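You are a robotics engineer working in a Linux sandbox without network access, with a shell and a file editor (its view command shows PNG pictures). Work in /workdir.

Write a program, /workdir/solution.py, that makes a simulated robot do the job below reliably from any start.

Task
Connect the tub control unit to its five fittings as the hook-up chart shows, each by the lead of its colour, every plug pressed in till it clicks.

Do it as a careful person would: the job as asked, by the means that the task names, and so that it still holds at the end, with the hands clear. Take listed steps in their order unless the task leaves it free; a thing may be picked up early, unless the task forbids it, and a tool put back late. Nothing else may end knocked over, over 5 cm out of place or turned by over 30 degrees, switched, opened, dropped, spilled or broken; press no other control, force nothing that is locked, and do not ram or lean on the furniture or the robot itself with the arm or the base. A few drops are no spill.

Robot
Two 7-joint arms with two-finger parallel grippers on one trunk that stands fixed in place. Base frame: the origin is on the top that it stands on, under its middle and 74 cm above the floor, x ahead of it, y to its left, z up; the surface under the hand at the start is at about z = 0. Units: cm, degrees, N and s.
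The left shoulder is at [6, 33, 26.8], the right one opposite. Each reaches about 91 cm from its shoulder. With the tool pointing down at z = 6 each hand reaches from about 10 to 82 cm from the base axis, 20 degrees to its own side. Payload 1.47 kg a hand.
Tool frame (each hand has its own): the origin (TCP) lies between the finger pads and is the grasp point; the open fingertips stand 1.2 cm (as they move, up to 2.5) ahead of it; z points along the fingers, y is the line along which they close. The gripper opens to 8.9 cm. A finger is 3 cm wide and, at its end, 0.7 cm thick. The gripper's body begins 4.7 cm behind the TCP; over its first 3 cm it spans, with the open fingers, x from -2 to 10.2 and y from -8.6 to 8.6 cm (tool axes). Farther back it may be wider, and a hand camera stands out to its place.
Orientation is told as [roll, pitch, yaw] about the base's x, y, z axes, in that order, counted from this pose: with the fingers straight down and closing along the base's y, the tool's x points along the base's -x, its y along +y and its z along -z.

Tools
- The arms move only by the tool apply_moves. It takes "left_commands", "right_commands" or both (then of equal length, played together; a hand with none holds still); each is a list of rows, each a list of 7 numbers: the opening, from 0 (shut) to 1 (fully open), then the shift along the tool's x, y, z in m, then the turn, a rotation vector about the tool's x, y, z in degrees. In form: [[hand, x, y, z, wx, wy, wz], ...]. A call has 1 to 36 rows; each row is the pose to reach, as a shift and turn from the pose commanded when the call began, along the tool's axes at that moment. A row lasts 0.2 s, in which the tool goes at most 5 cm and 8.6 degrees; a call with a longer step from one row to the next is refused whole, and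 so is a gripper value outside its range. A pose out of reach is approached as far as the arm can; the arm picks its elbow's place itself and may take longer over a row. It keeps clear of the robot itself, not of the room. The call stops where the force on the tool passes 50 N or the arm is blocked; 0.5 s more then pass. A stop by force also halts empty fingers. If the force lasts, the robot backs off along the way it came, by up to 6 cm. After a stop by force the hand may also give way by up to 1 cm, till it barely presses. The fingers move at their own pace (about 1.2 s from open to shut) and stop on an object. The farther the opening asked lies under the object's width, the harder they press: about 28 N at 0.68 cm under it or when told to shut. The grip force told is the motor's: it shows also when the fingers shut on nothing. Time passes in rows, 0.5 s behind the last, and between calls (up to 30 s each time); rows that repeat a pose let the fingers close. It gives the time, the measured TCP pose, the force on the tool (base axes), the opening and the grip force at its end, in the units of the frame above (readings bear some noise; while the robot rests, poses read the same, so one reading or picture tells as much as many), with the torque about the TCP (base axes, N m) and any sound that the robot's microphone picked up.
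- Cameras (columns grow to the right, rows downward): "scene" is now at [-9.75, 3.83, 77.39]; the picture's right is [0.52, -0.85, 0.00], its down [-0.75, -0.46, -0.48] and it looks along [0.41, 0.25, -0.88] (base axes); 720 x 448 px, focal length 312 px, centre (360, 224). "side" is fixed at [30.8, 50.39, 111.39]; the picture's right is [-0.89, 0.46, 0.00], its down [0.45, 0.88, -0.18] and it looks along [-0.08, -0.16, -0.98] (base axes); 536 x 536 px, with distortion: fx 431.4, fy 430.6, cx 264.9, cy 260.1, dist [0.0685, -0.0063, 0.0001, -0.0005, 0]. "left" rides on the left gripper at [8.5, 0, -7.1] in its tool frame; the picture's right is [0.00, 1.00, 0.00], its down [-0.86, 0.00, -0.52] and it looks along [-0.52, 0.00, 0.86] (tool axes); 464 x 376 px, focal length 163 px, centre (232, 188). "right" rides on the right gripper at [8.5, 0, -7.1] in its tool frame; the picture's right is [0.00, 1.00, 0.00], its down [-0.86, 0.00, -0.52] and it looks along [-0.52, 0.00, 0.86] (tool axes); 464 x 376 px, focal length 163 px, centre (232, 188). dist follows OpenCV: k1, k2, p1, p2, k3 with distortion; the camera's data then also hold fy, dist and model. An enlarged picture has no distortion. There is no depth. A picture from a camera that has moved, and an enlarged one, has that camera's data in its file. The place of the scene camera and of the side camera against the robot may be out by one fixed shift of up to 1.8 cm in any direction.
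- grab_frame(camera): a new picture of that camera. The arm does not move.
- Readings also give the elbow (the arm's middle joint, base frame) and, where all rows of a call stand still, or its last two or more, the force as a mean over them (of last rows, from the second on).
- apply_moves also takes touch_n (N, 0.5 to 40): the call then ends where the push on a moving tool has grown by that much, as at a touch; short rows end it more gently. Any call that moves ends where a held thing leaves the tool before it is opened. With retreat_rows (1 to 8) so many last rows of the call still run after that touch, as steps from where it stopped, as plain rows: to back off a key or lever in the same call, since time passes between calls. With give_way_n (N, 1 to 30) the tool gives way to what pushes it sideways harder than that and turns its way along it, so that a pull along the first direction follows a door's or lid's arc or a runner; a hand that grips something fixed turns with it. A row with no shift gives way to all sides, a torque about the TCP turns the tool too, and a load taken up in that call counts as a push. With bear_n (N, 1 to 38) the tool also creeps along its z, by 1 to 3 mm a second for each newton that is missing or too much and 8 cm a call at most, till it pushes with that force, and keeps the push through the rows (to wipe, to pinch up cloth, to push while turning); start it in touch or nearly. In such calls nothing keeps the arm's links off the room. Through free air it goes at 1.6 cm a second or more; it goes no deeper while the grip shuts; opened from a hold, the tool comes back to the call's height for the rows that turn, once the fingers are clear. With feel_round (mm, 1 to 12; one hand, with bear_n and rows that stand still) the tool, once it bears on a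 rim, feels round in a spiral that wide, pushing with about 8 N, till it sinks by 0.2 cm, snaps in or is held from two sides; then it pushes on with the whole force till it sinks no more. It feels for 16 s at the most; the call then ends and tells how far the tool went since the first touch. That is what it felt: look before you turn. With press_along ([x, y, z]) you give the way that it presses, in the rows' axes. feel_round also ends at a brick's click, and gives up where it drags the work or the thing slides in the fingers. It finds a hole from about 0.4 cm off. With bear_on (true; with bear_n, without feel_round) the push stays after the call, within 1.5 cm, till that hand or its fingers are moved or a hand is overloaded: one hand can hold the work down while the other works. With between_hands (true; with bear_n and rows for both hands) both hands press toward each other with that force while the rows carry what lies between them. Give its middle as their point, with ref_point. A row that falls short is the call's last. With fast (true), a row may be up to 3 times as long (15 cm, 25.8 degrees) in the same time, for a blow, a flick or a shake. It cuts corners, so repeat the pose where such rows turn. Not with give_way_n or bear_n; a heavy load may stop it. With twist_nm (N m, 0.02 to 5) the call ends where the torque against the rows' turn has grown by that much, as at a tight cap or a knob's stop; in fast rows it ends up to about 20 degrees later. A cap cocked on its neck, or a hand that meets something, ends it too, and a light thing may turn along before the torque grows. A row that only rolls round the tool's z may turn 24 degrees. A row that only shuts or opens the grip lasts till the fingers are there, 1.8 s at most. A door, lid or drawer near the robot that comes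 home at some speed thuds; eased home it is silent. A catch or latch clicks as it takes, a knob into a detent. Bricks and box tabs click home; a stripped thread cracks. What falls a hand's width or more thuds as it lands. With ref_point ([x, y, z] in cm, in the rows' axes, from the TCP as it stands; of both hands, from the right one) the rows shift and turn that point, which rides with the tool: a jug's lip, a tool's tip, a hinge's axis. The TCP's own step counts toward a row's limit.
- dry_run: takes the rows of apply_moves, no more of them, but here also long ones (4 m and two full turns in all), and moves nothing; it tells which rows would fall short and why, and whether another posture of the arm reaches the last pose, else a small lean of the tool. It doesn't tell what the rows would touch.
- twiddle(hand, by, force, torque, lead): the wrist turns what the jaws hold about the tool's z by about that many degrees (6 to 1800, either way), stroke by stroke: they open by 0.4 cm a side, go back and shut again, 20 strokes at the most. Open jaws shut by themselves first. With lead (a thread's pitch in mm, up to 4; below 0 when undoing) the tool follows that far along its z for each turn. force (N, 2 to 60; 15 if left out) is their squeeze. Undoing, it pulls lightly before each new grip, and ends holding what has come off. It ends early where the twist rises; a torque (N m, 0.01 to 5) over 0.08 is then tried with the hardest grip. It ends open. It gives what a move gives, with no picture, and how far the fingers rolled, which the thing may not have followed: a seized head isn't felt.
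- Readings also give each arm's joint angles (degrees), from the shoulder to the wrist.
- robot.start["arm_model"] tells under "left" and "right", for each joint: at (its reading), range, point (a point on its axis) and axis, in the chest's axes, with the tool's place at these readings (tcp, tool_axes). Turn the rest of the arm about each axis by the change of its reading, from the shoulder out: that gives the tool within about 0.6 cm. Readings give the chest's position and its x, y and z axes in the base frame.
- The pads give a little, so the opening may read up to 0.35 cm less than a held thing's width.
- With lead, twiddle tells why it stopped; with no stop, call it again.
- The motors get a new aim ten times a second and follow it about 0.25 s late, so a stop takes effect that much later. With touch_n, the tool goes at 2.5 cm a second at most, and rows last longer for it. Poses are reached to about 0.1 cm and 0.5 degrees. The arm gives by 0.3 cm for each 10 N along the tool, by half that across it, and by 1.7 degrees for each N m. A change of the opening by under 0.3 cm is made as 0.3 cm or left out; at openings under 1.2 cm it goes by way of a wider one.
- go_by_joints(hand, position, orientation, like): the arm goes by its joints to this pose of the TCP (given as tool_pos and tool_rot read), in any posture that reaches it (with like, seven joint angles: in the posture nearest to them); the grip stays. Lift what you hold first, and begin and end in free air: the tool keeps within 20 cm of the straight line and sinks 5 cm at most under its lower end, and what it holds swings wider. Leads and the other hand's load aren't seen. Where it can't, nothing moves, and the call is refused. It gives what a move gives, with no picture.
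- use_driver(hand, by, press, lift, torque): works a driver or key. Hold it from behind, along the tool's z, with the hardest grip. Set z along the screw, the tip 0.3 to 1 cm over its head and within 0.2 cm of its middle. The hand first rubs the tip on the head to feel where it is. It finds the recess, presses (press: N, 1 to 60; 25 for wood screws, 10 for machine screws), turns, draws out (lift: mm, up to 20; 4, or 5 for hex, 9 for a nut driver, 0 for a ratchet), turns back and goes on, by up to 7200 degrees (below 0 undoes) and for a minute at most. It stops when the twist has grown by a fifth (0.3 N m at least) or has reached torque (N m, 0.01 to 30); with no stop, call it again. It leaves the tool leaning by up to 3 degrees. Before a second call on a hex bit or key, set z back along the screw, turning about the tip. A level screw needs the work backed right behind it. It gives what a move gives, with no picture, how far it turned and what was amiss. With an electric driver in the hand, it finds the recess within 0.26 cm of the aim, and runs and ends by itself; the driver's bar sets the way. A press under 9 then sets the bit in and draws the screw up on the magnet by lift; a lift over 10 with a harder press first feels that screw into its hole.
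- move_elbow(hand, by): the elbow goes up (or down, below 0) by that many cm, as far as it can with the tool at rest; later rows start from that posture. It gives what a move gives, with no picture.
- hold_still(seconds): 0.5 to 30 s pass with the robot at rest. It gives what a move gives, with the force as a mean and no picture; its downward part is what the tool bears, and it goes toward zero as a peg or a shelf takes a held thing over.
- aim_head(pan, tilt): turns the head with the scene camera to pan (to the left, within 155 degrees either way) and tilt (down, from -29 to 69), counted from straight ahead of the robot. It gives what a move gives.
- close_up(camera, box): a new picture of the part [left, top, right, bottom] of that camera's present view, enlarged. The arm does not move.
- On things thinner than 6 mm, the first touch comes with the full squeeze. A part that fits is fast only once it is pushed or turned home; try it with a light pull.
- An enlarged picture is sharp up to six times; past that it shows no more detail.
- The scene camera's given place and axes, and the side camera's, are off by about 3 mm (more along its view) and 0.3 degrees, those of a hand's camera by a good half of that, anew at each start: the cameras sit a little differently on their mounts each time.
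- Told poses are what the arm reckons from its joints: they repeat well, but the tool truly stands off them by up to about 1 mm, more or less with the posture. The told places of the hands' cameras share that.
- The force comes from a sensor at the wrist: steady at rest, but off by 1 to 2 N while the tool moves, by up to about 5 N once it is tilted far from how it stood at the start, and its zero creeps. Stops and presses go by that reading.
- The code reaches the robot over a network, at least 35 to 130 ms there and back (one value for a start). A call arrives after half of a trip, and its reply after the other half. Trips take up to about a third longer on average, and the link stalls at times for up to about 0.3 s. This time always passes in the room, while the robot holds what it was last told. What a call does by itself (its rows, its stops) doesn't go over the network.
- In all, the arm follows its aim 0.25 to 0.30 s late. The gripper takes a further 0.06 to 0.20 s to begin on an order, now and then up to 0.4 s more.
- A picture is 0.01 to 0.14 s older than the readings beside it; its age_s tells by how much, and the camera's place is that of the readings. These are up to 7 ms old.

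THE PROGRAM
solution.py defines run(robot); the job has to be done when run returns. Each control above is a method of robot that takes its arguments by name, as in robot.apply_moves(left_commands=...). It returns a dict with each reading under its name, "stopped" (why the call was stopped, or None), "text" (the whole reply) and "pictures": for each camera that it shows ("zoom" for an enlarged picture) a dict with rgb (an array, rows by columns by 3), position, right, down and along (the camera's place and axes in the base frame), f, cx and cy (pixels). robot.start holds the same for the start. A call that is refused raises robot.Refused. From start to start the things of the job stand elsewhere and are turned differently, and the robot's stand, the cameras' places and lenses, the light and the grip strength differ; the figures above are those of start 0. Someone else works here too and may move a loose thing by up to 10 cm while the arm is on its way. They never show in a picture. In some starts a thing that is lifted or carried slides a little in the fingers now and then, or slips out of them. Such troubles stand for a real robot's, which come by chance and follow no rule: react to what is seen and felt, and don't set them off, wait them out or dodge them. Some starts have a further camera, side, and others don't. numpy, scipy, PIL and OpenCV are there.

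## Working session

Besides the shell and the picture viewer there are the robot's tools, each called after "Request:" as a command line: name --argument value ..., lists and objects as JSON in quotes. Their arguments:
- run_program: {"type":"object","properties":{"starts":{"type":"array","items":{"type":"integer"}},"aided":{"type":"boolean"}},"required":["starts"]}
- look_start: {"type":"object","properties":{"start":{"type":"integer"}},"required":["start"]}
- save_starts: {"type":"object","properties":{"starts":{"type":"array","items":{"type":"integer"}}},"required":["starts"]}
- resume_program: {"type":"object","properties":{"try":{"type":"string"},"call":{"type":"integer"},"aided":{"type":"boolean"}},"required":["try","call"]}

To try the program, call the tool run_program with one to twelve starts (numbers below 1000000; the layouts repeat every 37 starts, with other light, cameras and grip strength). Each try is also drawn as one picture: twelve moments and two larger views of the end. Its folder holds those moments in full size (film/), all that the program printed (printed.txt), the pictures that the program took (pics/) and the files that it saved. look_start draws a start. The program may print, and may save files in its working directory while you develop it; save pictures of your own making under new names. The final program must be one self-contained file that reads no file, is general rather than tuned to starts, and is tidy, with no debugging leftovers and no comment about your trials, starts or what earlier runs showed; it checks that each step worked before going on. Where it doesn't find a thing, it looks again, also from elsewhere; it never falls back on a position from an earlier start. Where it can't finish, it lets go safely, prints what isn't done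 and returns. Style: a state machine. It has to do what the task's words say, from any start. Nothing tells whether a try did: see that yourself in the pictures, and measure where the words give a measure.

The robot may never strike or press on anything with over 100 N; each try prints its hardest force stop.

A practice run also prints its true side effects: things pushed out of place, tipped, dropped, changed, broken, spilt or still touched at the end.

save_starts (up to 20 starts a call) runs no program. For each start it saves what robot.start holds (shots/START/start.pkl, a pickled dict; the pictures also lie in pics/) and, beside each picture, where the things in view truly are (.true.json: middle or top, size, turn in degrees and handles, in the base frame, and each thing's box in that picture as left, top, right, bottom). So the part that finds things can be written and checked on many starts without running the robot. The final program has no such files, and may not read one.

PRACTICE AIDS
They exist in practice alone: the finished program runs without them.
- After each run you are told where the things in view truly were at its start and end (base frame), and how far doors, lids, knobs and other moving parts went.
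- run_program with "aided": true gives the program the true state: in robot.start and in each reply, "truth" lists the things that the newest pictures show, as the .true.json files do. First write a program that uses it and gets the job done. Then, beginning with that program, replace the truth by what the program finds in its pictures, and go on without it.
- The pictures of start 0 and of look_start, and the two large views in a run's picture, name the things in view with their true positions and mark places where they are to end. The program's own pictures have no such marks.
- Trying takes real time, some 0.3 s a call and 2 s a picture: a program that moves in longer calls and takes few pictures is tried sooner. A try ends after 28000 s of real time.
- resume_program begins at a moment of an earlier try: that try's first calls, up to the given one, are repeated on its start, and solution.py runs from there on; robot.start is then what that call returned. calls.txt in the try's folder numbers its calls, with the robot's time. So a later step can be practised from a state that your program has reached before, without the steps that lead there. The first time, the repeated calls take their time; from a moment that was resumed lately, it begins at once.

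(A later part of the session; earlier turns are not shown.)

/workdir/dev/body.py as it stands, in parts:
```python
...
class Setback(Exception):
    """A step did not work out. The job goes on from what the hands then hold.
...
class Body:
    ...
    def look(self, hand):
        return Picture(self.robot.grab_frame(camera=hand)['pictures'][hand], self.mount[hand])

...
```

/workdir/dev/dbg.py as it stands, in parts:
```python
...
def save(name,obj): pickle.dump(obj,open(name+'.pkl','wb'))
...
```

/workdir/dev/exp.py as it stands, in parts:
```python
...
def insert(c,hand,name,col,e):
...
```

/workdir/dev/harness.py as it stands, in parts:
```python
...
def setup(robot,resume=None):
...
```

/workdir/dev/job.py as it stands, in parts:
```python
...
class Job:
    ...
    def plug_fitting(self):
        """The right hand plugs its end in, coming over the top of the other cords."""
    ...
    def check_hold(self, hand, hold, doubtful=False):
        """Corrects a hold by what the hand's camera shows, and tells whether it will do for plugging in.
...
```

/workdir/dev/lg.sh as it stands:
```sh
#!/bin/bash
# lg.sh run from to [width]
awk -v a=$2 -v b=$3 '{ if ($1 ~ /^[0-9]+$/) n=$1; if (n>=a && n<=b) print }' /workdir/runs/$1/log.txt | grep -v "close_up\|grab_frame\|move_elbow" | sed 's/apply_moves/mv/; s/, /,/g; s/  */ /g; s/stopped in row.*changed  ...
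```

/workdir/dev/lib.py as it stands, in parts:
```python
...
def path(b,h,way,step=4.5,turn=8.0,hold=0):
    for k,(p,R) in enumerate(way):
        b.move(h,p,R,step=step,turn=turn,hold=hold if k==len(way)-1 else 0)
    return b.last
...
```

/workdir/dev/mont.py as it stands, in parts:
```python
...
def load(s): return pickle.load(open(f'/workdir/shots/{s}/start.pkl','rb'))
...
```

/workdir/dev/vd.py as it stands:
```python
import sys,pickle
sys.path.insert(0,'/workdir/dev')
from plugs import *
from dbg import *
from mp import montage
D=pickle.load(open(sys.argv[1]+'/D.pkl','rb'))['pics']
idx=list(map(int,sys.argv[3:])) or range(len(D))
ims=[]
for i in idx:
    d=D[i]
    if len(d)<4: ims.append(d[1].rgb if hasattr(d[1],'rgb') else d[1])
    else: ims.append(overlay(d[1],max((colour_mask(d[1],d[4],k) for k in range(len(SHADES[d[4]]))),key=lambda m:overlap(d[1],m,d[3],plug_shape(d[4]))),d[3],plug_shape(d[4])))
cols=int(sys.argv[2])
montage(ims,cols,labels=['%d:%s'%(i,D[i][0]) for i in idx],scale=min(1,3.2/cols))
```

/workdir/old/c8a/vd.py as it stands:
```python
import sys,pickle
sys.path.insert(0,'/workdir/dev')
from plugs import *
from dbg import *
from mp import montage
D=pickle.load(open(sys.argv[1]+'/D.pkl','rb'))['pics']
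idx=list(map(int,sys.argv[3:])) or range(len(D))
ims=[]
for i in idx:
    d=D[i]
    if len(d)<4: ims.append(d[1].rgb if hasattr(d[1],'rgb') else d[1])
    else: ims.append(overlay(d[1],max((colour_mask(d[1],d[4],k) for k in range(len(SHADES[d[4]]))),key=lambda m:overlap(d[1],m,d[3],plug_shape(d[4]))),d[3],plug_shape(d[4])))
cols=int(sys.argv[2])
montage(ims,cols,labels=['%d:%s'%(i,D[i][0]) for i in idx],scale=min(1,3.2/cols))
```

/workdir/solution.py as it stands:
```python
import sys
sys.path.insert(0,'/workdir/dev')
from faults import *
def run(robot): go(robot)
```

```bash
cd /workdir && cat dev/core.py
```

```text
import cv2
import numpy as np
from numpy.lib.stride_tricks import sliding_window_view
from scipy.optimize import least_squares, linear_sum_assignment, minimize
from scipy.spatial.transform import Rotation

# ---------------------------------------------------------------- the parts (cm, degrees)

SLOPE = 25.0            # of the board
PORT_HEIGHT = 5.4       # of the row of ports over the table
SLAB_DEPTH = 3.2        # of the board itself under the face of the sockets
# Sockets on the board's face: to the right of port 3, and up the slope from it.
SOCKETS = {1: (-8.8, 0), 2: (-4.4, 0), 3: (0, 0), 4: (4.4, 0), 5: (8.8, 0),
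           'DRAIN': (-16.7, 10.8), 'KEYPAD': (-7.8, 10.8), 'LIGHT': (1.2, 10.8),
           'LEVEL': (9.0, 10.8), 'HEAT': (16.7, 10.8)}
PIN = {'blue': 1.3, 'red': 1.0, 'yellow': 1.0, 'green': 3.0, 'orange': 3.0}
LONG = 2.0              # a pin that is longer counts as a long one
BODY, BOOT, RADIUS = 3.0, 1.2, 0.75
FLAT = 'blue'           # its plugs are oblong and go in with their wide way up the slope

UP = np.array([0.0, 0.0, 1.0])
TOOL_DOWN = np.diag([-1.0, 1.0, -1.0])
LENS, WRIST = np.array([8.5, 0.0, -7.1]), np.array([0.0, 0.0, -32.0])   # in the tool frame
FULL_OPENING = 8.88
SWING_FILTER = np.convolve(np.ones(5), np.ones(5)) / 25
HANDS = ('left', 'right')
OTHER = {'left': 'right', 'right': 'left'}
SHOULDER = {'left': np.array([6.0, 33.0, 26.8]), 'right': np.array([6.0, -33.0, 26.8])}


# ---------------------------------------------------------------- geometry

def unit(v):
    v = np.asarray(v, float)
    return v / np.linalg.norm(v)


def across(v, axis):
    return unit(v - (np.asarray(v, float) @ axis) * axis)


def turn(axis, degrees):
    return Rotation.from_rotvec(unit(axis) * degrees, degrees=True).as_matrix()


def heading(degrees):
    return np.array([np.cos(np.radians(degrees)), np.sin(np.radians(degrees)), 0.0])


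def bearing(v):
    return np.degrees(np.arctan2(v[1], v[0]))


def angle(a, b):
    return np.degrees(np.arccos(np.clip(unit(a) @ unit(b), -1, 1)))


def wrap(degrees, period=360.0):
    return (degrees + period / 2) % period - period / 2


def frame(z, x):
    z = unit(z)
    x = across(x, z)
    return np.stack([x, np.cross(z, x), z], 1)


class Pose:
    """A place p and axes R (as columns)."""

    def __init__(self, p, R):
        self.p, self.R = np.array(p, float), np.array(R, float)

    def __mul__(self, other):
        return Pose(self.at(other.p), self.R @ other.R)

    def at(self, local):
        return self.p + np.asarray(local, float) @ self.R.T

    def local(self, point):
        return (np.asarray(point, float) - self.p) @ self.R

    def inverse(self):
        return Pose(-self.R.T @ self.p, self.R.T)

    def shifted(self, by):
        return Pose(self.p + by, self.R)

    def nudged(self, change):
        return self * Pose(change[:3], Rotation.from_rotvec(change[3:], degrees=True).as_matrix())

    x = property(lambda self: self.R[:, 0])
    y = property(lambda self: self.R[:, 1])
    z = property(lambda self: self.R[:, 2])


def apart(a, b):
    """A distance between poses in cm, with four degrees counting as one."""
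    return np.linalg.norm(a.p - b.p) + np.degrees(Rotation.from_matrix(a.R.T @ b.R).magnitude()) / 4


def upright(place, camera_bearing, lean=0.0):
    """Tool pose with the camera on the given side and the fingers down, leaning toward that side."""
    side = heading(camera_bearing)
    return Pose(place, turn(np.cross(side, UP), lean) @ frame(-UP, side))


def figures_of(pose):
    """A tool pose as six figures: its place, the least turn from straight down, the camera's bearing."""
    axis = np.cross(-UP, pose.z)
    tilt = axis / max(np.linalg.norm(axis), 1e-9) * angle(-UP, pose.z)
    return np.array([*pose.p, *tilt[:2], bearing(Rotation.from_rotvec(-tilt, degrees=True).apply(pose.x))])


def pose_of(figures):
    tilt = Rotation.from_rotvec([*figures[3:5], 0], degrees=True).as_matrix()
    return Pose(figures[:3], tilt @ upright(figures[:3], figures[5]).R)


def figures_toward(hand, start, goal):
    """The goal's figures, such that the camera doesn't turn past the shoulder, where the wrist ends."""
    end = figures_of(goal)
    out_start, out_end = (bearing(figures[:3] - SHOULDER[hand]) for figures in (start, end))
    roll = wrap(end[5] - start[5])
    if abs(roll) > 25:
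        roll = wrap(end[5] - out_end) - wrap(start[5] - out_start) + wrap(out_end - out_start)
    end[5] = start[5] + roll
    return end


def viewpoint(lens, target, camera_side):
    """Tool pose that shows the target in the free part of the hand camera's picture."""
    R = frame(np.asarray(target, float) - lens, camera_side)
    return Pose(np.asarray(lens, float) - R @ LENS, R)


def board_pose(x, y, z, yaw):
    """Origin in port 3; x along the row of ports, y up the slope, z out of the face."""
    normal = UP * np.cos(np.radians(SLOPE)) - heading(yaw) * np.sin(np.radians(SLOPE))
    return Pose([x, y, z], frame(normal, heading(yaw - 90)))


def socket_points(board):
    return board.at([[*place, 0.0] for place in SOCKETS.values()])


class Picture:
    def __init__(self, data, mount=None):
        self.rgb = data['rgb']
        self.f, self.centre = data['f'], np.array([data['cx'], data['cy']]) - 0.5
        self.told = Pose(data['position'], frame(data['along'], data['right']))
        self.pose = self.told if mount is None else self.told.nudged(mount)
        self.size = np.array(self.rgb.shape[1::-1])

    def project(self, points):
        q = self.pose.local(points)
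        return self.centre + self.f * q[..., :2] / np.maximum(q[..., 2:], 0.1)

    def depth(self, point):
        return self.pose.local(point)[..., 2]

    def ray(self, pixel):
        return unit(self.pose.R @ np.append((np.asarray(pixel) - self.centre) / self.f, 1.0))

    def shows(self, points, margin=0):
        uv = self.project(points)
        return ((uv >= margin) & (uv <= self.size - 1 - margin)).all(-1)

    def sample(self, image, points):
        """Values of an image of this picture's size at a grid of points in space."""
        uv = self.project(points).astype(np.float32)
        return cv2.remap(image, uv[..., 0], uv[..., 1], cv2.INTER_LINEAR)

    def gray(self):
        return cv2.cvtColor(self.rgb, cv2.COLOR_RGB2GRAY).astype(np.float32)


def grid(pose, half_width, half_height, step):
    """Points of a patch of a pose's x-y plane, laid out as a picture."""
    a = np.arange(-round(half_width / step), round(half_width / step) + 1) * step
    b = np.arange(-round(half_height / step), round(half_height / step) + 1) * step
    return pose.p + a[None, :, None] * pose.x + b[:, None, None] * pose.y


# ---------------------------------------------------------------- seeing the board

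def search_board(picture):
    """The board's pose from the pattern of its ten sockets, or None."""
    gray = cv2.GaussianBlur(picture.gray(), (0, 0), 0.8)
    radius = 1.0 * picture.f / (picture.pose.p[2] - 7.0)
    ring = [cv2.warpAffine(gray, np.float32([[1, 0, dx], [0, 1, dy]]), gray.shape[::-1])
            for dx, dy, _ in radius * np.array([heading(a) for a in range(0, 360, 30)])]
    darkest = np.min(ring, 0)
    spots = cv2.dilate(np.clip((darkest - gray) / (darkest + 20), 0, 0.25), np.ones((3, 3), np.uint8))
    floor = grid(Pose([22, 30, 0], np.eye(3)), 14, 18, 0.2)
    best = (0.0, None)
    for yaw in np.arange(-35, 35.1, 1.0):
        score = sum(picture.sample(spots, floor + point)
                    for point in socket_points(board_pose(0, 0, PORT_HEIGHT, yaw)))
        if score.max() > best[0]:
            x, y, _ = floor[score >= score.max()].mean(0)
            best = (score.max(), (x, y, PORT_HEIGHT, yaw))
    return best[1] if best[0] > 1.4 else None


def hole_pixel(picture, socket):
    """Pixel of the middle of the dark hole near a socket's expected pose, or None."""
    step = 0.04
    points = grid(socket, 1.8, 1.8, step)
    if not picture.shows(points[[0, 0, -1, -1], [0, -1, 0, -1]]).all():
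        return None
    patch = cv2.GaussianBlur(picture.sample(picture.gray(), points), (0, 0), 1.0)
    middle = len(patch) // 2
    rows, columns = np.indices(patch.shape)
    rough = cv2.GaussianBlur(patch, (0, 0), 5.0) - cv2.GaussianBlur(patch, (0, 0), 16.0)
    rough[np.hypot(rows - middle, columns - middle) > 0.75 / step] = np.inf
    seed = np.unravel_index(rough.argmin(), rough.shape)
    off = np.hypot(rows - seed[0], columns - seed[1]) * step
    dark, light = np.median(patch[off < 0.15]), np.percentile(patch[(off > 0.6) & (off < 1.0)], 65)
    labels = cv2.connectedComponents((patch < (dark + light) / 2).astype(np.uint8))[1]
    hole = labels == labels[seed]
    if light - dark < 25 or not labels[seed] or not 0.2 < hole.sum() * step ** 2 < 1.8:
        return None
    centre = points[hole].mean(0)
    if np.linalg.norm(points[hole] - centre, axis=1).max() > 1.05:
        return None
    return picture.project(centre)


def fit_board(guess, sightings):
    """Fits the board's pose and both hand cameras' mounting errors to the holes seen.

    A sighting is (hand, picture, index of the socket, pixel). Gives the board's figures,
    the mounts and the miss of each sighting in cm.
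    """
    def misses(state):
        points = socket_points(board_pose(*state[:4]))
        mounts = dict(zip(HANDS, state[4:].reshape(2, 6)))
        out = []
        for hand, picture, index, pixel in sightings:
            q = picture.told.nudged(mounts[hand]).local(points[index])
            out.append(q[:2] - (pixel - picture.centre) / picture.f * q[2])
        return np.array(out)

    def residuals(state):
        miss = misses(state).ravel() / 0.04
        return np.concatenate([miss / (1 + (miss / 3) ** 2) ** 0.25, state[4:] / 0.25,
                               [(state[2] - PORT_HEIGHT) / 0.5]])

    state = least_squares(residuals, np.append(guess, np.zeros(12))).x
    return state[:4], dict(zip(HANDS, state[4:].reshape(2, 6))), np.linalg.norm(misses(state), axis=1)
```

```bash
cd /workdir && bash dev/lg.sh 039_start12 348 396 230 | cut -c1-230; echo ......; bash dev/lg.sh 039_start12 443 486 330 | grep -v "# fit"; echo ....; bash dev/lg.sh 039_start12 500 530 330 | grep -v "# fit"
```

```text
348 mv t588.6 | l n2 p[-0.01,75.94,35.98] F[0.5,-1.0,-0.1] w8.88 q[-94,-8,-4,104,0,84,-8] 
 # [348 t589 r1553] plug_fitting orange
349 mv t590.6 | r n7 p[27.0,10.53,23.57] F[-0.4,0.9,-0.5] w1.48 q[20,-11,33,133,52,47,71] 
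350 mv t591.8 | r n3 p[28.57,11.96,22.13] F[-0.4,1.0,-0.9] w1.48 q[19,-5,34,130,50,44,71] 
 # fit 76 check_hold orange q0.89 mid [28.29 12.93 20.23] ax [ 0.23 -0.03 -0.97] wide -145 d [ 0.43 0.01 -0.08] [-0. 2. -0.] TRUE-mine [-0.01 0.01 0.05] yaw 22.0 tilt 14 (mine 14)
 # fit 77 check_hold orange q0.66 mid [28.94 11.72 21.22] ax [ 0.17 0.06 -0.98] wide -145 d [ 1.91 -0.01 0.09] [-0. -4. -0.] TRUE-mine [-1.31 0.03 0.98] yaw 22.0 tilt 14 (mine 10)
 # fit 78 check_hold orange q0.85 mid [28.5 12.63 20.19] ax [ 0.27 -0.1 -0.96] wide -145 d [ 0.79 0.01 -1. ] [-0. 7. 0.] TRUE-mine [-0.43 0.01 -0.07] yaw 22.0 tilt 14 (mine 17)
352 mv t594.8 | r n9 p[27.61,12.81,16.75] F[-0.6,0.5,-0.9] w1.48 q[24,-1,40,138,51,21,66] 
353 mv t596.2 | r n4 p[28.18,11.96,16.91] F[-0.6,0.2,-0.7] w1.48 q[23,-2,39,138,52,22,64] 
354 mv t597.8 | r n5 p[28.2,11.96,16.64] F[-0.6,0.5,-1.0] w1.48 q[23,-2,39,138,53,22,64] 
355 mv t599.4 | r n15 p[28.51,11.97,16.0] F[-1.1,0.2,-0.2] w1.48 q[23,0,39,138,53,21,62] TOUCH
356 hold_still t600.4 
357 mv t617.6 | r n10 p[28.28,11.51,15.57] F[-3.6,0.4,6.5] w1.48 q[24,-1,39,139,55,20,61] the right tool went since the first touch: [-0.23,-0.48,-0.44]
358 hold_still t618.7 
359 mv t619.9 | r n3 p[28.29,11.51,15.57] F[-1.0,1.1,3.8] w1.48 q[24,-1,38,139,55,20,61] 
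360 mv t621.7 | r n6 p[27.5,11.38,16.75] F[-0.8,0.8,-1.0] w1.48 q[24,-4,39,140,54,23,64] 
361 mv t623.1 | r n4 p[28.46,11.47,17.06] F[-0.4,0.7,-0.3] w1.48 q[23,-3,38,139,53,23,63] 
362 mv t624.7 | r n5 p[28.56,11.51,16.79] F[-0.6,0.4,-0.5] w1.48 q[23,-2,38,138,53,23,62] 
363 mv t626.4 | r n15 p[29.01,11.55,15.91] F[-0.8,0.4,0.3] w1.48 q[23,0,38,138,54,22,61] TOUCH
364 hold_still t627.5 
365 mv t628.7 | r n3 p[29.0,11.56,15.9] F[-4.3,-1.3,6.3] w1.48 q[23,0,38,138,54,22,61] 
366 mv t629.9 | r n3 p[28.99,11.61,15.87] F[-7.7,-1.7,11.2] w1.48 q[23,0,38,138,54,22,61] 
367 mv t646.7 | r n10 p[29.43,11.1,15.58] F[-3.8,0.4,6.4] w1.48 q[23,0,37,139,54,21,59] the right tool went since the first touch: [0.45,-0.53,-0.29]
368 hold_still t647.8 
369 mv t648.9 | r n3 p[29.41,11.19,15.45] F[-4.3,1.3,12.5] w1.48 q[23,0,37,138,54,21,59] 
370 mv t650.1 | r n3 p[29.38,11.38,15.19] F[-8.4,2.6,14.7] w1.48 q[23,1,37,138,54,21,59] 
371 mv t651.3 | r n3 p[29.36,11.54,14.94] F[-9.6,4.6,15.4] w1.48 q[23,2,38,138,54,20,58] 
372 mv t652.5 | r n3 p[29.38,11.72,14.59] F[-11.0,6.7,14.6] w1.48 q[23,3,38,138,54,20,58] 
373 mv t653.7 | r n3 p[29.39,11.91,14.22] F[-10.6,8.0,13.6] w1.48 q[23,4,38,137,54,19,57] 
374 mv t654.9 | r n3 p[29.43,12.02,13.94] F[-10.6,7.8,12.5] w1.48 q[24,4,38,137,54,18,57] 
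375 mv t656.0 | r n3 p[29.91,11.59,13.12] F[-7.7,6.3,8.9] w1.48 q[24,6,37,138,54,18,58] 
376 mv t657.2 | r n3 p[30.0,11.55,12.94] F[-3.8,-1.6,5.5] w1.48 q[24,6,37,137,54,17,57] 
377 mv t658.4 | r n3 p[30.0,11.54,12.93] F[-1.6,0.2,2.2] w1.48 q[24,6,37,137,54,17,57] 
378 mv t661.4 | r n12 p[28.05,11.57,17.12] F[-0.8,0.6,-0.6] w1.48 q[24,-3,37,139,52,24,64] 
379 mv t663.0 | r n5 p[28.57,11.88,22.24] F[-0.7,0.7,-0.5] w1.48 q[20,-5,33,130,50,44,71] 
 # fit 79 check_hold orange q0.48 mid [29.29 11.38 20.61] ax [ 0.21 0.01 -0.98] wide -145 d [ 2.23 -0.01 -0.13] [-0. -0. 0.] TRUE-mine [-1. 0.02 -1.01] yaw 32.0 tilt 75 (mine 12)
 # fit 80 check_hold orange q0.54 mid [28.06 13.02 20.95] ax [ 0.58 -0.69 -0.43] wide -145 d [ 0.24 -0. 0.28] [-0. 57. 0.] TRUE-mine [0.13 0.01 0.19] yaw 32.0 tilt 75 (mine 65)
 # fit 81 check_hold orange q0.50 mid [29.55 11. 20.71] ax [ 0.53 -0.56 -0.63] wide -145 d [ 2.7 -0.01 -1.17] [-0. 43. 0.] TRUE-mine [-1.03 0.03 -1.96] yaw 32.0 tilt 75 (mine 51)
 # SETBACK the plug did not click
 # [380 t663 r1730] recover orange
 # [380 t663 r1730] unplug orange
381 mv t665.8 | r n8 p[20.84,4.74,22.39] F[-0.7,0.8,-0.9] w1.48 q[22,-24,27,146,60,59,74] 
382 go_by_joints t667.6 | l n0 p[32.09,61.83,35.98] F[0.3,-1.4,0.7] w8.88 q[-47,-17,-1,113,0,84,42] 
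383 mv t672.0 | l n19 p[34.53,19.47,29.37] F[0.3,-1.5,-0.1] w2.80 q[-15,-3,25,111,18,108,25] 
385 mv t676.4 | l n15 p[21.72,18.63,13.46] F[0.2,-1.0,-0.2] w2.80 q[2,-30,44,153,14,75,6] 
386 mv t679.7 | l n9 p[19.65,20.95,8.75] F[0.1,-0.9,0.3] w2.80 q[3,-31,46,162,17,66,5] 
387 mv t681.1 | l n2 p[19.64,20.93,8.75] F[-0.3,-1.4,0.3] w1.48 q[3,-30,46,162,17,66,5] 
388 mv t685.9 | l n21 p[17.31,20.91,13.74] F[0.0,-1.1,-0.2] w1.48 q[10,-43,40,160,18,81,4] heard: pop
389 mv t687.5 | l n5 p[18.48,20.81,17.62] F[0.3,-0.8,0.1] w1.48 q[4,-31,36,150,12,91,-2] 
 # [389 t688 r1779] let_hang orange
390 mv t690.5 | l n12 p[34.51,19.55,29.41] F[0.1,-1.0,-0.1] w1.48 q[-14,-3,24,112,18,108,25] | r n12 p[36.35,-0.29,29.35] F[-0.7,1.2,-0.4] w1.48 q[12,-6,15,119,43,78,68] 
391 mv t693.3 | l n7 p[34.6,5.16,29.31] F[0.1,-1.2,-0.3] w1.48 q[-3,7,33,103,24,100,44] | r n7 p[36.24,-14.48,29.44] F[-0.9,0.9,-0.5] w1.48 q[4,-14,4,126,36,90,55] 
392 mv t697.5 | l n18 p[41.14,-4.1,43.13] F[0.4,-1.0,0.1] w1.48 q[20,7,39,79,-23,93,82] | r n18 p[32.97,-18.84,24.5] F[-0.8,1.1,-0.5] w1.48 q[1,-19,1,138,33,87,48] 
393 mv t699.0 | r n2 p[32.97,-18.84,24.49] F[-0.8,1.0,-0.5] w4.96 q[1,-19,1,138,33,87,48] 
394 mv t700.6 | r n5 p[31.49,-26.7,29.54] F[-1.1,1.0,-0.2] w4.96 q[-4,-23,-7,132,25,100,43] 
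396 hold_still t712.1 
 # [396 t712 r1858] take orange
......
 # SETBACK the plug hangs awkwardly
 # [443 t781 r2021] recover orange
 # [443 t781 r2021] take orange
444 go_by_joints t783.7 | l n0 p[29.99,12.03,38.04] F[0.8,-0.6,0.0] w8.88 q[38,-30,2,120,1,90,110] 
445 mv t784.7 | l n2 p[30.0,11.96,38.04] F[0.4,-0.8,0.0] w8.88 q[38,-30,2,119,1,90,110] 
446 mv t789.3 | r n20 p[39.15,-20.68,46.13] F[0.2,0.3,-0.4] w1.48 q[-4,-18,28,95,-10,104,100] 
447 mv t792.4 | l n13 p[37.09,-3.11,30.59] F[0.3,-1.1,0.3] w8.88 q[43,-19,-2,136,42,41,109] 
452 mv t797.1 | l n16 p[44.64,-7.98,30.89] F[0.2,-1.0,0.1] w8.88 q[39,24,-10,80,42,92,67] 
457 dry_run every row is in reach
458 mv t802.6 | l n16 p[37.14,-11.03,20.47] F[0.5,-1.3,0.1] w4.96 q[157,-8,-97,147,22,-20,104] 
459 mv t806.1 | l n6 p[37.15,-14.76,20.14] F[0.0,-1.4,-0.4] w4.96 q[175,-43,-94,128,68,-45,43] 
460 mv t808.0 | l n2 p[37.14,-14.76,20.13] F[0.2,-1.0,0.1] w1.48 q[175,-43,-94,128,68,-45,43] 
 # [461 t808 r2080] plug_port orange
462 mv t812.9 | l n19 p[34.44,3.9,28.83] F[-0.1,-0.8,-0.1] w1.48 q[176,-55,-102,72,164,-95,-96] | r n19 p[36.3,-14.39,29.46] F[-0.5,0.8,-0.4] w1.48 q[0,-14,8,126,37,90,55] left: row 17 (row 17: joint 1,6 at its end (1 is at the shoulder); short by 1.2 cm and 5.0 degrees)
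463 hold_still t813.9 
 # SETBACK a pose was out of reach
 # [463 t814 r2100] recover orange
 # [463 t814 r2100] plug_port orange
464 mv t814.7 | l n3 p[34.33,4.27,28.91] F[0.1,-0.8,-0.1] w1.48 q[176,-53,-105,72,166,-95,-98] | r n3 p[36.4,-14.51,29.35] F[-0.5,0.6,-0.3] w1.48 q[0,-14,8,125,36,90,54] left: row 1 (row 1: joint 1,6 at its end (1 is at the shoulder); short by 1.0 cm and 4.0 degrees)
465 hold_still t815.8 
 # SETBACK a pose was out of reach
 # [465 t816 r2105] recover orange
 # [465 t816 r2105] plug_port orange
466 mv t816.7 | l n3 p[34.28,4.38,28.89] F[0.0,-1.2,0.1] w1.48 q[175,-53,-104,72,166,-95,-98] | r n3 p[36.24,-14.45,29.31] F[-0.5,0.7,-0.2] w1.48 q[0,-14,8,126,36,90,54] left: row 1 (row 1: joint 1,6 at its end (1 is at the shoulder); short by 0.9 cm and 4.0 degrees)
467 hold_still t817.7 
 # SETBACK a pose was out of reach
 # [467 t818 r2110] recover orange
 # [467 t818 r2110] plug_port orange
468 mv t818.5 | l n3 p[34.31,4.62,28.92] F[0.6,-1.0,0.2] w1.48 q[175,-52,-107,73,169,-95,-100] | r n3 p[36.38,-14.52,29.45] F[-0.6,0.3,-0.3] w1.48 q[0,-14,8,125,36,91,55] left: row 1 (row 1: joint 1,6 at its end (1 is at the shoulder); short by 0.8 cm and 3.0 degrees)
469 hold_still t819.6 
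 # SETBACK a pose was out of reach
 # [469 t820 r2114] recover orange
 # [469 t820 r2114] plug_port orange
470 mv t820.4 | l n3 p[34.24,4.69,28.93] F[0.3,-1.0,0.2] w1.48 q[175,-52,-107,73,168,-95,-101] | r n3 p[36.31,-14.41,29.42] F[-0.9,0.7,-0.2] w1.48 q[0,-14,8,126,36,90,54] left: row 1 (row 1: joint 1,6 at its end (1 is at the shoulder); short by 0.7 cm and 3.0 degrees)
471 hold_still t821.4 
474 mv t825.0 | l n7 p[34.29,11.84,29.17] F[0.1,-1.1,-0.1] w1.48 q[162,-44,-111,84,175,-95,-113] | r n7 p[36.36,-5.99,29.28] F[-0.7,0.8,-0.5] w1.48 q[5,-11,15,123,41,83,63] left: row 3 (row 3: joint 5,6 at its end (1 is at the shoulder); short by 1.6 cm and 1.0 degrees)
475 hold_still t826.0 
 # SETBACK a pose was out of reach
 # [475 t826 r2129] recover orange
476 mv t826.8 | l n5 p[34.31,10.95,29.37] F[0.3,-0.6,0.0] w1.48 q[164,-45,-111,82,175,-95,-112] | r n5 p[36.34,-8.78,29.31] F[-0.7,0.7,-0.5] w1.48 q[3,-12,12,124,40,86,60] left: row 1 (row 1: joint 5,6 at its end (1 is at the shoulder); short by 1.3 cm and 1.0 degrees)
477 hold_still t827.9 
478 mv t829.5 | l n2 p[34.29,10.92,29.35] F[0.1,-0.9,0.0] w4.96 q[164,-45,-111,82,175,-95,-112] heard: thud
479 mv t832.8 | l n14 p[29.94,11.98,38.01] F[0.1,-1.0,0.4] w4.96 q[137,-15,-79,93,165,-90,-51] 
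480 go_by_joints t838.8 | l n0 p[31.98,61.94,36.01] F[-0.1,-1.1,0.4] w4.96 q[-46,-17,-2,113,0,84,42] 
481 mv t840.4 | l n2 p[31.99,61.94,36.01] F[-0.1,-1.1,0.5] w8.88 q[-46,-17,-2,113,0,84,42] 
482 mv t845.6 | r n23 p[43.62,-17.85,46.09] F[-0.2,0.0,-0.7] w1.48 q[2,-19,23,100,-8,89,59] 
483 go_by_joints t848.8 | l n0 p[30.06,12.02,38.01] F[0.5,-1.2,0.1] w8.88 q[38,-30,2,119,1,90,110] 
484 mv t868.6 | r n22 p[26.83,-24.87,4.96] F[-0.1,0.7,0.1] w1.48 q[13,-30,13,178,11,31,50] TOUCH
485 mv t870.0 | r n2 p[26.9,-24.82,4.94] F[-0.0,0.6,0.1] w3.48 q[13,-29,13,178,11,31,50] 
486 mv t881.0 | r n20 p[26.81,-24.92,29.96] F[-0.2,0.5,-0.0] w3.48 q[10,-54,7,146,5,87,50] 
 # [486 t881 r2265] pick orange
....
500 mv t909.6 | r n28 p[37.32,-16.65,44.96] F[-0.3,0.6,-0.5] w1.48 q[22,-19,4,100,1,100,45] 
 # [500 t910 r2308] take orange
501 mv t913.4 | r n16 p[43.57,-17.92,49.29] F[0.2,0.1,-0.6] w1.48 q[18,-15,10,92,-13,95,61] 
502 go_by_joints t915.8 | l n0 p[29.93,11.91,37.96] F[-0.1,-0.9,1.0] w8.88 q[38,-30,2,120,1,90,110] 
503 mv t919.0 | l n13 p[37.08,-3.13,30.58] F[0.2,-1.4,0.4] w8.88 q[43,-19,-2,136,42,41,109] 
508 mv t923.7 | l n16 p[44.27,-12.01,30.42] F[-0.1,-1.0,0.4] w8.88 q[40,27,-7,75,42,90,71] 
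513 dry_run every row is in reach
514 mv t929.1 | l n16 p[36.51,-13.3,20.46] F[0.6,-1.2,0.6] w4.96 q[49,4,8,124,175,5,-50] 
515 mv t930.9 | l n6 p[36.3,-17.36,20.32] F[0.0,-1.1,0.7] w4.96 q[84,11,-24,117,175,4,-45] 
516 mv t932.9 | l n2 p[36.3,-17.36,20.32] F[0.0,-0.9,0.8] w1.48 q[83,11,-24,117,175,4,-45] 
 # [517 t933 r2359] let_hang orange
518 mv t936.8 | l n13 p[39.11,-1.66,30.93] F[-0.2,-1.0,0.0] w1.48 q[122,-16,-62,113,149,-36,-50] | r n13 p[34.33,-19.86,29.71] F[0.1,0.3,-0.3] w1.48 q[19,-35,14,138,-10,75,89] 
519 mv t938.6 | l n14 p[40.01,-2.7,36.15] F[-0.4,-1.0,0.4] w1.48 q[176,-34,-90,84,125,-78,-53] | r n14 p[33.7,-19.3,27.12] F[0.1,0.4,0.1] w1.48 q[20,-36,16,142,-9,72,90] left: row 6 (row 6: joint 1 at its end (1 is at the shoulder); short by 0.9 cm and 4.0 degrees)
520 hold_still t939.6 
 # SETBACK a pose was out of reach
 # [520 t940 r2377] recover orange
 # [520 t940 r2377] let_hang orange
521 mv t942.0 | l n15 p[39.01,-1.51,30.33] F[-0.4,-0.6,0.7] w1.48 q[175,-37,-90,94,122,-77,-51] | r n15 p[34.05,-19.79,29.13] F[0.2,0.6,0.0] w1.48 q[20,-36,14,139,-10,75,89] left: row 8 (row 8: joint 1 at its end (1 is at the shoulder); short by 2.1 cm and 4.0 degrees)
522 hold_still t943.0 
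 # SETBACK a pose was out of reach
 # [522 t943 r2386] recover orange
 # [522 t943 r2386] let_hang orange
523 mv t944.4 | l n12 p[38.69,-1.03,28.32] F[-0.1,-1.0,0.4] w1.48 q[175,-36,-92,97,122,-75,-51] | r n12 p[34.3,-19.98,30.11] F[0.2,0.6,-0.3] w1.48 q[20,-36,14,138,-10,76,89] left: row 4 (row 4: joint 1 at its end (1 is at the shoulder); short by 2.1 cm and 4.0 degrees)
524 hold_still t945.5 
 # SETBACK a pose was out of reach
 # [524 t946 r2392] recover orange
 # [524 t946 r2392] let_hang orange
525 mv t946.5 | l n11 p[38.47,-0.83,27.11] F[-0.2,-1.1,0.7] w1.48 q[175,-42,-88,100,117,-79,-48] | r n11 p[34.53,-20.11,31.07] F[0.1,0.1,-0.3] w1.48 q[19,-35,14,136,-10,77,88] left: row 2 (row 2: joint 1 at its end (1 is at the shoulder); short by 1.1 cm and 1.0 degrees)
526 hold_still t947.5 
 # SETBACK a pose was out of reach
 # [526 t948 r2397] recover orange
 # [526 t948 r2397] let_hang orange
527 mv t948.5 | l n11 p[38.31,-0.78,26.54] F[-0.4,-0.8,0.1] w1.48 q[175,-42,-89,101,117,-78,-48] | r n11 p[34.53,-20.14,31.13] F[0.2,0.7,-0.8] w1.48 q[19,-35,14,136,-10,77,88] left: row 2 (row 2: joint 1 at its end (1 is at the shoulder); short by 1.7 cm and 2.0 degrees)
528 hold_still t949.6 
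 # SETBACK a pose was out of reach
 # [528 t950 r2402] recover orange
529 mv t952.2 | l n12 p[34.69,4.79,28.97] F[-0.3,-0.7,0.4] w1.48 q[176,-51,-106,73,166,-95,-100] | r n12 p[36.43,-14.53,29.34] F[-0.3,0.8,-0.4] w1.48 q[23,-14,-13,126,32,87,58] left: row 10 (row 10: joint 1,6 at its end (1 is at the shoulder); short by 0.6 cm and 6.0 degrees)
530 hold_still t953.2 
```

```bash
cd /workdir && grep -B8 "SETBACK the plug has slid in the fingers" runs/039_start30/log.txt | grep "fit" | sed 's/  */ /g' | cut -c1-200; cat dev/wrap_faults2.py; grep -n "resume" -r runs/03[2-7]*/solution.py | head; cat runs/037_start11/solution.py
```

```text
 # [470 t847 r2114] plug_fitting green
 # fit 105 check_hold green q0.71 mid [29.24 20.75 20.92] ax [ 0.66 -0.08 -0.75] wide -100 d [ 1.34 0.02 -0.34] [ 0. 29. -0.] TRUE-mine [-1.81 0. -0.48] yaw 87.0 tilt 11 (mine 42)
 # fit 106 check_hold green q0.55 mid [29.47 20.76 21.49] ax [ 0.09 0.02 -1. ] wide -100 d [ 1.69 -0.04 0.15] [-0. -7. -0.] TRUE-mine [-1.47 0.07 1.07] yaw 87.0 tilt 11 (mine 6)
 # fit 107 check_hold green q0.72 mid [29.13 20.77 20.87] ax [ 0.65 -0.08 -0.75] wide -100 d [ 1.23 0.02 -1.31] [ 0. 29. -0.] TRUE-mine [-1.69 0. -0.43] yaw 87.0 tilt 11 (mine 41)
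 # [570 t1034 r2556] plug_fitting green
 # fit 126 check_hold green q0.71 mid [28.87 20.76 20.28] ax [ 0.44 -0.05 -0.9 ] wide -100 d [ 0.83 -0. 0.14] [-0. 14. -0.] TRUE-mine [-0.96 -0. -0.28] yaw 54.0 tilt 17 (mine 26)
 # fit 127 check_hold green q0.59 mid [28.62 20.77 21.16] ax [ 0.11 0.02 -0.99] wide -100 d [ 0.78 -0. 0.23] [ 0. -6. 0.] TRUE-mine [-0.53 -0. 0.91] yaw 54.0 tilt 17 (mine 6)
 # fit 128 check_hold green q0.71 mid [28.87 20.76 20.28] ax [ 0.44 -0.05 -0.9 ] wide -100 d [ 0.83 -0. -0.86] [-0. 14. -0.] TRUE-mine [-0.96 -0. -0.28] yaw 54.0 tilt 17 (mine 26)
 # [670 t1228 r2971] plug_fitting green
 # fit 147 check_hold green q0.66 mid [29.42 20.76 20.4 ] ax [ 0.52 -0.05 -0.85] wide -100 d [ 1.43 -0. 0.07] [ 0. 19. -0.] TRUE-mine [-1.55 0. -0.56] yaw 55.0 tilt 13 (mine 32)
 # fit 148 check_hold green q0.61 mid [28.44 20.9 21.09] ax [ 0.11 0.02 -0.99] wide -100 d [0.62 0. 0.18] [-0. -6. -0.] TRUE-mine [-0.34 -0. 0.86] yaw 55.0 tilt 13 (mine 6)
 # fit 149 check_hold green q0.67 mid [29.18 20.8 20.26] ax [ 0.39 -0.03 -0.92] wide -100 d [ 1.17 0. -0.85] [ 0. 11. -0.] TRUE-mine [-1.21 -0. -0.36] yaw 55.0 tilt 13 (mine 23)
 # [825 t1502 r3701] plug_fitting green
 # fit 196 check_hold green q0.52 mid [31.04 20.62 21.03] ax [ 0.47 -0.06 -0.88] wide -100 d [ 3.09 -0.14 -0.08] [-0. 16. 0.] TRUE-mine [-3.11 0.16 -0.74] yaw 96.0 tilt 12 (mine 28)
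 # fit 197 check_hold green q0.63 mid [28.59 20.92 21.13] ax [ 0.11 0.02 -0.99] wide -100 d [0.71 0. 0.3 ] [ 0. -6. 0.] TRUE-mine [-0.39 0.03 0.8 ] yaw 96.0 tilt 12 (mine 7)
 # fit 198 check_hold green q0.54 mid [30.81 20.65 20.9 ] ax [ 0.47 -0.06 -0.88] wide -100 d [ 2.84 -0.12 -1.01] [-0. 16. 0.] TRUE-mine [-2.85 0.14 -0.74] yaw 96.0 tilt 12 (mine 28)
 # [928 t1694 r4236] plug_fitting green
 # fit 225 check_hold green q0.56 mid [30.72 20.6 20.94] ax [ 0.48 -0.06 -0.88] wide -100 d [ 2.78 -0.12 -0.05] [-0. 16. 0.] TRUE-mine [-2.98 0.1 -0.78] yaw 108.0 tilt 13 (mine 29)
 # fit 226 check_hold green q0.68 mid [28.54 20.86 21.39] ax [ 0.1 0.02 -0.99] wide -100 d [ 0.74 -0.01 0.03] [ 0. -7. 0.] TRUE-mine [-0.54 0. 1.05] yaw 108.0 tilt 13 (mine 6)
 # fit 227 check_hold green q0.57 mid [30.7 20.6 20.93] ax [ 0.48 -0.06 -0.88] wide -100 d [ 2.76 -0.11 -1.05] [-0. 16. 0.] TRUE-mine [-2.95 0.1 -0.78] yaw 108.0 tilt 13 (mine 29)
 # [1033 t1889 r4790] plug_fitting green
 # fit 254 check_hold green q0.68 mid [29.56 20.68 21. ] ax [ 0.67 -0.09 -0.74] wide -100 d [ 1.73 0.03 -0.36] [-0. 30. -0.] TRUE-mine [-2.04 -0.04 -0.59] yaw 122.0 tilt 13 (mine 42)
 # fit 255 check_hold green q0.68 mid [28.66 20.84 21.12] ax [ 0.12 0.02 -0.99] wide -100 d [0.86 0.02 0.33] [ 0. -6. 0.] TRUE-mine [-0.58 -0.02 0.77] yaw 122.0 tilt 13 (mine 7)
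 # fit 256 check_hold green q0.55 mid [28.68 20.93 19.76] ax [ 0.46 -0.05 -0.89] wide -100 d [ 0.57 -0.01 -0.34] [-0. 15. 0.] TRUE-mine [-0.51 0.01 -0.76] yaw 122.0 tilt 13 (mine 27)
 # [1120 t2062 r5239] plug_fitting green
 # fit 273 check_hold green q0.61 mid [30.12 20.61 20.61] ax [ 0.53 -0.05 -0.84] wide -100 d [ 2.09 -0.03 0.08] [ 0. 20. -0.] TRUE-mine [-2.21 0.07 -0.86] yaw 100.0 tilt 12 (mine 32)
 # fit 274 check_hold green q0.71 mid [28.94 20.73 21.26] ax [ 0.11 0.02 -0.99] wide -100 d [1.08 0.02 0.19] [ 0. -7. 0.] TRUE-mine [-0.85 0.02 0.88] yaw 100.0 tilt 12 (mine 7)
 # fit 275 check_hold green q0.61 mid [30.11 20.61 20.61] ax [ 0.54 -0.05 -0.84] wide -100 d [ 2.08 -0.03 -0.92] [ 0. 20. -0.] TRUE-mine [-2.19 0.07 -0.87] yaw 100.0 tilt 12 (mine 33)
import sys
sys.path.insert(0,'/workdir/dev')
from faults import *
def fail_takes(J,colour,skip):
    f=J.see_hanging; count=[0]
    def g(taker):
        if J.colour==colour:
            count[0]+=1
            if skip<count[0]<=skip+5: raise Setback('made')
        return f(taker)
    J.see_hanging=g
def patch(J,P,D):
    n=start_number()
    if n==16: drop_at_station(J,'red'); drop_at_station(J,'blue'); drop_at_station(J,'orange')
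    if n==20: fail_takes(J,'red',0); fail_takes(J,'green',0)
def run(robot): go(robot,None,patch)
import sys
sys.path.insert(0,'/workdir/dev')
from exp_loop import *
def run(robot):
    trial(robot,'/workdir/runs/030_start11/ck/248.pkl',lambda s,a:[Pose([*(s.p+k*(a.p-s.p))[:2],23.5],p.R) for k,p in ((0.3,s),(0.8,a))]+[a])
```

```bash
cd /workdir && mkdir -p old/c9a && cp dev/{core,plugs,chart,room,body,job}.py old/c9a/ && cat > solution.py <<'E'
import sys
sys.path.insert(0,'/workdir/dev')
from faults import *
def run(robot):
    J,P,D,state=setup(robot,'/workdir/runs/039_start30/ck/470.pkl')
    def stop(hand,name):
        print(J.check_hold(hand,J.held[hand])); D['pics'].append(('full',J.body.look(hand))); raise Setback('stop')
    J.plug_in=stop
    try: J.plug_fitting()
    except Setback: pass
    save('D',D)
E
cat dev/dbg.py | head -40; df -h /workdir | tail -1; du -sh runs
```

```text
import pickle,numpy as np
np.set_printoptions(suppress=True,precision=2,linewidth=170)
def show(b,h,tag=''):
    L=b.state
    print(tag,h[0],'t',L['t'],'p',L[h+'_tool_pos'],'r',L[h+'_tool_rot'],'F',L.get(h+'_mean force',L[h+'_wrist_force']),'w',L[h+'_gripper_width'],'q',[round(x) for x in L[h+'_joint angles']],'stop',L['stopped'])
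def extra(rep):
    return [l for l in rep['text'].split('\n') if not l.startswith(('t:','left_','right_','chest','head pan','left joints','right joints'))]
def save(name,obj): pickle.dump(obj,open(name+'.pkl','wb'))
import cv2
def overlay(picture,mask,plug,shape):
    im=picture.rgb.copy()
    cv2.drawContours(im,cv2.findContours(mask,cv2.RETR_LIST,cv2.CHAIN_APPROX_NONE)[0],-1,(255,255,255),1)
    if plug is not None:
        for part in shape:
            hull=cv2.convexHull(picture.project(plug.at(part)).astype(np.float32))
            cv2.polylines(im,[np.int32(hull*16)],True,(255,0,255),1,cv2.LINE_AA,4)
    return im
import re
def short(t):
    if 'every row' in t: return 'OK'
    m=re.search(r'row ([\d, ]+) \(row \d+: (.*?); short by ([\d.]+) cm and ([\d.]+) degrees(.*)',t)
    if not m: return t[:150]
    why=m.group(2); why='oth' if 'other arm' in why else 'body' if 'body' in why else 'str' if 'stretched' in why else 'self' if 'itself' in why else why[:25]
    tail='AP' if 'another posture' in m.group(5) else 'ln' if 'tool turned' in m.group(5) else '--'
    return '%s:%s%.0f/%.0f%s'%(m.group(1).replace(', ',''),why,float(m.group(3)),float(m.group(4)),tail)
/dev/vda        252G  6.2G   76G   8% /
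4.5G	runs
```

Request:
resume_program --try "039_start30" --call 470 --aided true

```text
start 30: the program ran to its end; ended at 852 s after 4 calls; force stops 0; side effects: ctl green lead b is still touched; ctl orange lead is still touched; picture: runs/040_start30/film.png
truly, at the start (base frame, cm): red lead middle [52.1, 58.8, 0.3]; red plug middle [55.5, 48.9, 0.7], turned -143.0 degrees; red plug middle [60.9, 53.1, 0.7], turned -143.0 degrees; blue lead middle [39.9, 54.7, 0.3]; blue plug middle [42.0, 44.3, 0.8], turned -150.0 degrees; blue plug middle [47.9, 47.8, 0.8], turned -150.0 degrees; yellow lead middle [24.2, 72.3, 0.3]; yellow plug middle [19.8, 62.7, 0.7], turned 175.0 degrees; yellow plug middle [26.6, 62.1, 0.7], turned 175.0 degrees; green lead middle [20.3, -10.9, 0.3]; green plug middle [16.9, 0.0, 0.8], turned 0.0 degrees; green plug middle [23.7, 0.0, 0.8], turned 0.0 degrees; orange lead middle [33.0, -5.4, 0.3]; orange plug middle [32.3, 6.0, 0.8], turned -14.0 degrees; orange plug middle [38.9, 4.4, 0.8], turned -14.0 degrees; hook-up chart middle [58.8, 20.2, 13.4], turned -84.0 degrees
truly, at the end (base frame, cm): red lead middle [19.0, 41.9, 14.9]; red plug middle [29.7, 46.7, 11.4], turned -137.0 degrees; red plug middle [19.9, 34.4, 6.9], turned -37.0 degrees; blue lead middle [19.5, 37.5, 16.3]; blue plug middle [29.8, 37.8, 11.2], turned 180.0 degrees; blue plug middle [20.0, 38.8, 6.7], turned 0.0 degrees; yellow lead middle [24.2, 72.3, 0.3]; yellow plug middle [19.8, 62.7, 0.7], turned 175.0 degrees; yellow plug middle [26.6, 62.1, 0.7], turned 175.0 degrees; green lead middle [20.2, 23.7, 17.2]; green plug middle [20.3, 30.0, 5.9], turned -22.0 degrees; green plug middle [28.2, 20.9, 19.4], turned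 87.0 degrees; orange lead middle [25.3, 20.6, 16.0]; orange plug middle [30.1, 13.3, 10.5], turned 127.0 degrees; orange plug middle [20.3, 21.2, 5.9], turned -12.0 degrees; hook-up chart middle [58.8, 20.2, 13.4], turned -84.0 degrees
True
```

```bash
cd /workdir; cat runs/040_start30/log.txt | cut -c1-220; python3 dev/vd.py runs/040_start30 2
```

```text
   # [470 t847 r0] plug_fitting green
471 apply_moves t850.1 | r n14 p[26.77, 19.41, 23.5] F[-0.4, -0.6, 0.2] w1.48 q[42, 27, 18, 85, 23, 80, 63] 
472 apply_moves t851.4 | r n3 p[28.27, 20.83, 22.14] F[-0.1, -0.4, 0.1] w1.48 q[43, 32, 18, 80, 21, 81, 63] 
473 close_up 
   # fit 0 check_hold green q0.75 mid [28.12 20.96 20.29] ax [ 0.16  0.   -0.99] wide -100 d [ 0.06 -0.03 -0.07] [-0. -3. -0.] TRUE-mine [-0.07  0.08  0.09] yaw 87.0 tilt 11 (mine 9)
   # fit 1 check_hold green q0.58 mid [29.16 20.73 21.35] ax [ 0.1   0.02 -0.99] wide -100 d [ 1.33 -0.03  0.12] [ 0. -7.  0.] TRUE-mine [-1.16  0.09  1.05] yaw 87.0 tilt 11 (mine 6)
   # fit 2 check_hold green q0.74 mid [28.36 20.92 20.35] ax [ 0.47 -0.05 -0.88] wide -100 d [ 0.31 -0.03 -1.07] [ 0. 16. -0.] TRUE-mine [-0.63  0.08 -0.05] yaw 87.0 tilt 11 (mine 28)
474 grab_frame 
   # SETBACK stop
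```

View /workdir/dev/m.png

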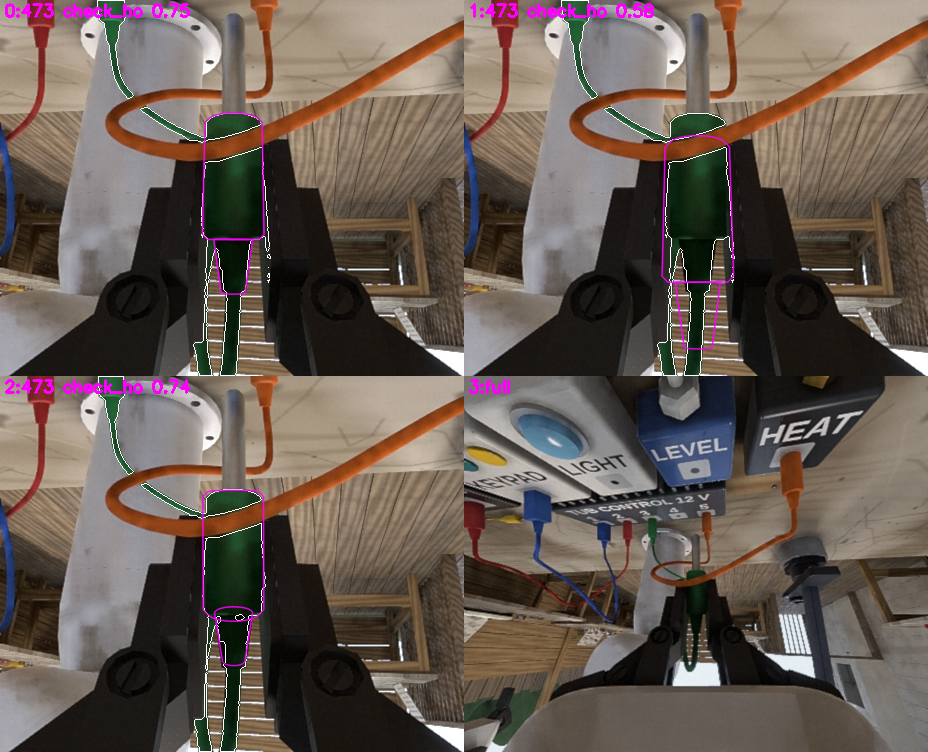

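```bash
cd /workdir && cat dev/clear.py; python3 - <<'E'
import pickle,glob,numpy as np
f=sorted(glob.glob('shots/*/start.pkl'))[0]
s=pickle.load(open(f,'rb'))
m=s['arm_model']['left']
print(m if not isinstance(m,dict) else {k:v for k,v in m.items()})
E
```

```text
import sys,pickle,glob,re,os
sys.path.insert(0,'/workdir/dev')
from job import *
def pose(st,h):
    return Pose(st[h+'_tool_pos'],Rotation.from_euler('xyz',st[h+'_tool_rot'],degrees=True).as_matrix()@TOOL_DOWN)
rows=[]
for r in sorted(sum((glob.glob('/workdir/runs/%s_*'%a) for a in sys.argv[1:]),[])):
    L=open(r+'/log.txt').read().splitlines()
    marks=[(i,*re.match(r'\s+# \[(\d+) .*\] (\w+) ?(\w*)',l).groups()) for i,l in enumerate(L) if re.match(r'\s+# \[',l)]
    for (i,n,s,c),(j,n2,s2,_),(k,*_) in zip(marks,marks[1:],marks[2:]):
        if s!='take' or s2 not in('plug_port','let_hang'): continue
        a=pickle.load(open('%s/ck/%s.pkl'%(r,n),'rb')); b=pickle.load(open('%s/ck/%s.pkl'%(r,n2),'rb'))
        if len(a['job']['held'])!=1: continue
        holder=list(a['job']['held'])[0]; taker=OTHER[holder]; st=b['body']['state']
        T,H=pose(st,taker),pose(st,holder)
        pts=H.at(gripper_points(1.5)); loc=T.local(pts)
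        wrist=T.at([0,0,-32]); arm=np.linspace(wrist,SHOULDER[taker],40)
        along=np.zeros(len(pts)); d=np.linalg.norm((pts[:,None]-arm)[...,:2],axis=-1).min(1); m=d.argmin()
        txt=' '.join(L[i:j+3]); ev=('LEANT ' if 'leant' in txt else '')+('MEET' if 'meet the other' in txt else '')
        rows.append((d[m],r[-11:],c,taker,along[m],H.local(pts[m]),angle(T.z,-UP),bearing(-T.z),bearing(H.x),H.p-T.p,st[taker+'_joint angles'],ev))
rows.sort(key=lambda r:r[0])
pickle.dump(rows,open('/tmp/rows.pkl','wb'))
for k,r in enumerate(rows):
    if k<34 or r[-1]: print('%3d %.1f %s %s %s back%.0f at%s tilt%.0f from%.0f cam%.0f H%s q%s %s'%(k,r[0],r[1],r[2],r[3],r[4],r[5].round().tolist(),r[6],r[7],r[8],r[9].round().tolist(),np.round(r[10][:3]).tolist(),r[11]))
print(len(rows),np.percentile([r[0] for r in rows],[10,25,50,75]))
{'at': [-86.83, -15.14, -1.71, 114.0, -0.46, 81.14, 91.6], 'range': [[-175.0, 175.0], [-116.0, 118.0], [-175.0, 175.0], [-3.0, 181.0], [-175.0, 175.0], [-95.0, 178.0], [-175.0, 175.0]], 'point': [[6.0, 33.0, 0.0], [6.0, 33.0, 0.0], [5.58, 25.36, 28.29], [5.7, 30.42, 29.66], [6.61, 65.45, 32.04], [6.61, 65.45, 32.04], [6.82, 73.04, 22.34]], 'axis': [[0.0, 0.0, -1.0], [-0.9985, 0.0552, 0.0], [0.0144, 0.2608, -0.9653], [-0.9996, 0.0264, -0.0078], [-0.0273, -0.9877, 0.1541], [-0.9996, 0.0277, 0.0001], [0.0001, 0.0001, 1.0]], 'slides': [False, False, False, False, False, False, False], 'tcp': [6.82, 73.04, 7.36], 'tool_axes': [[-1.0, -0.0003, 0.0001], [-0.0003, 1.0, -0.0001], [-0.0001, -0.0001, -1.0]]}
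```

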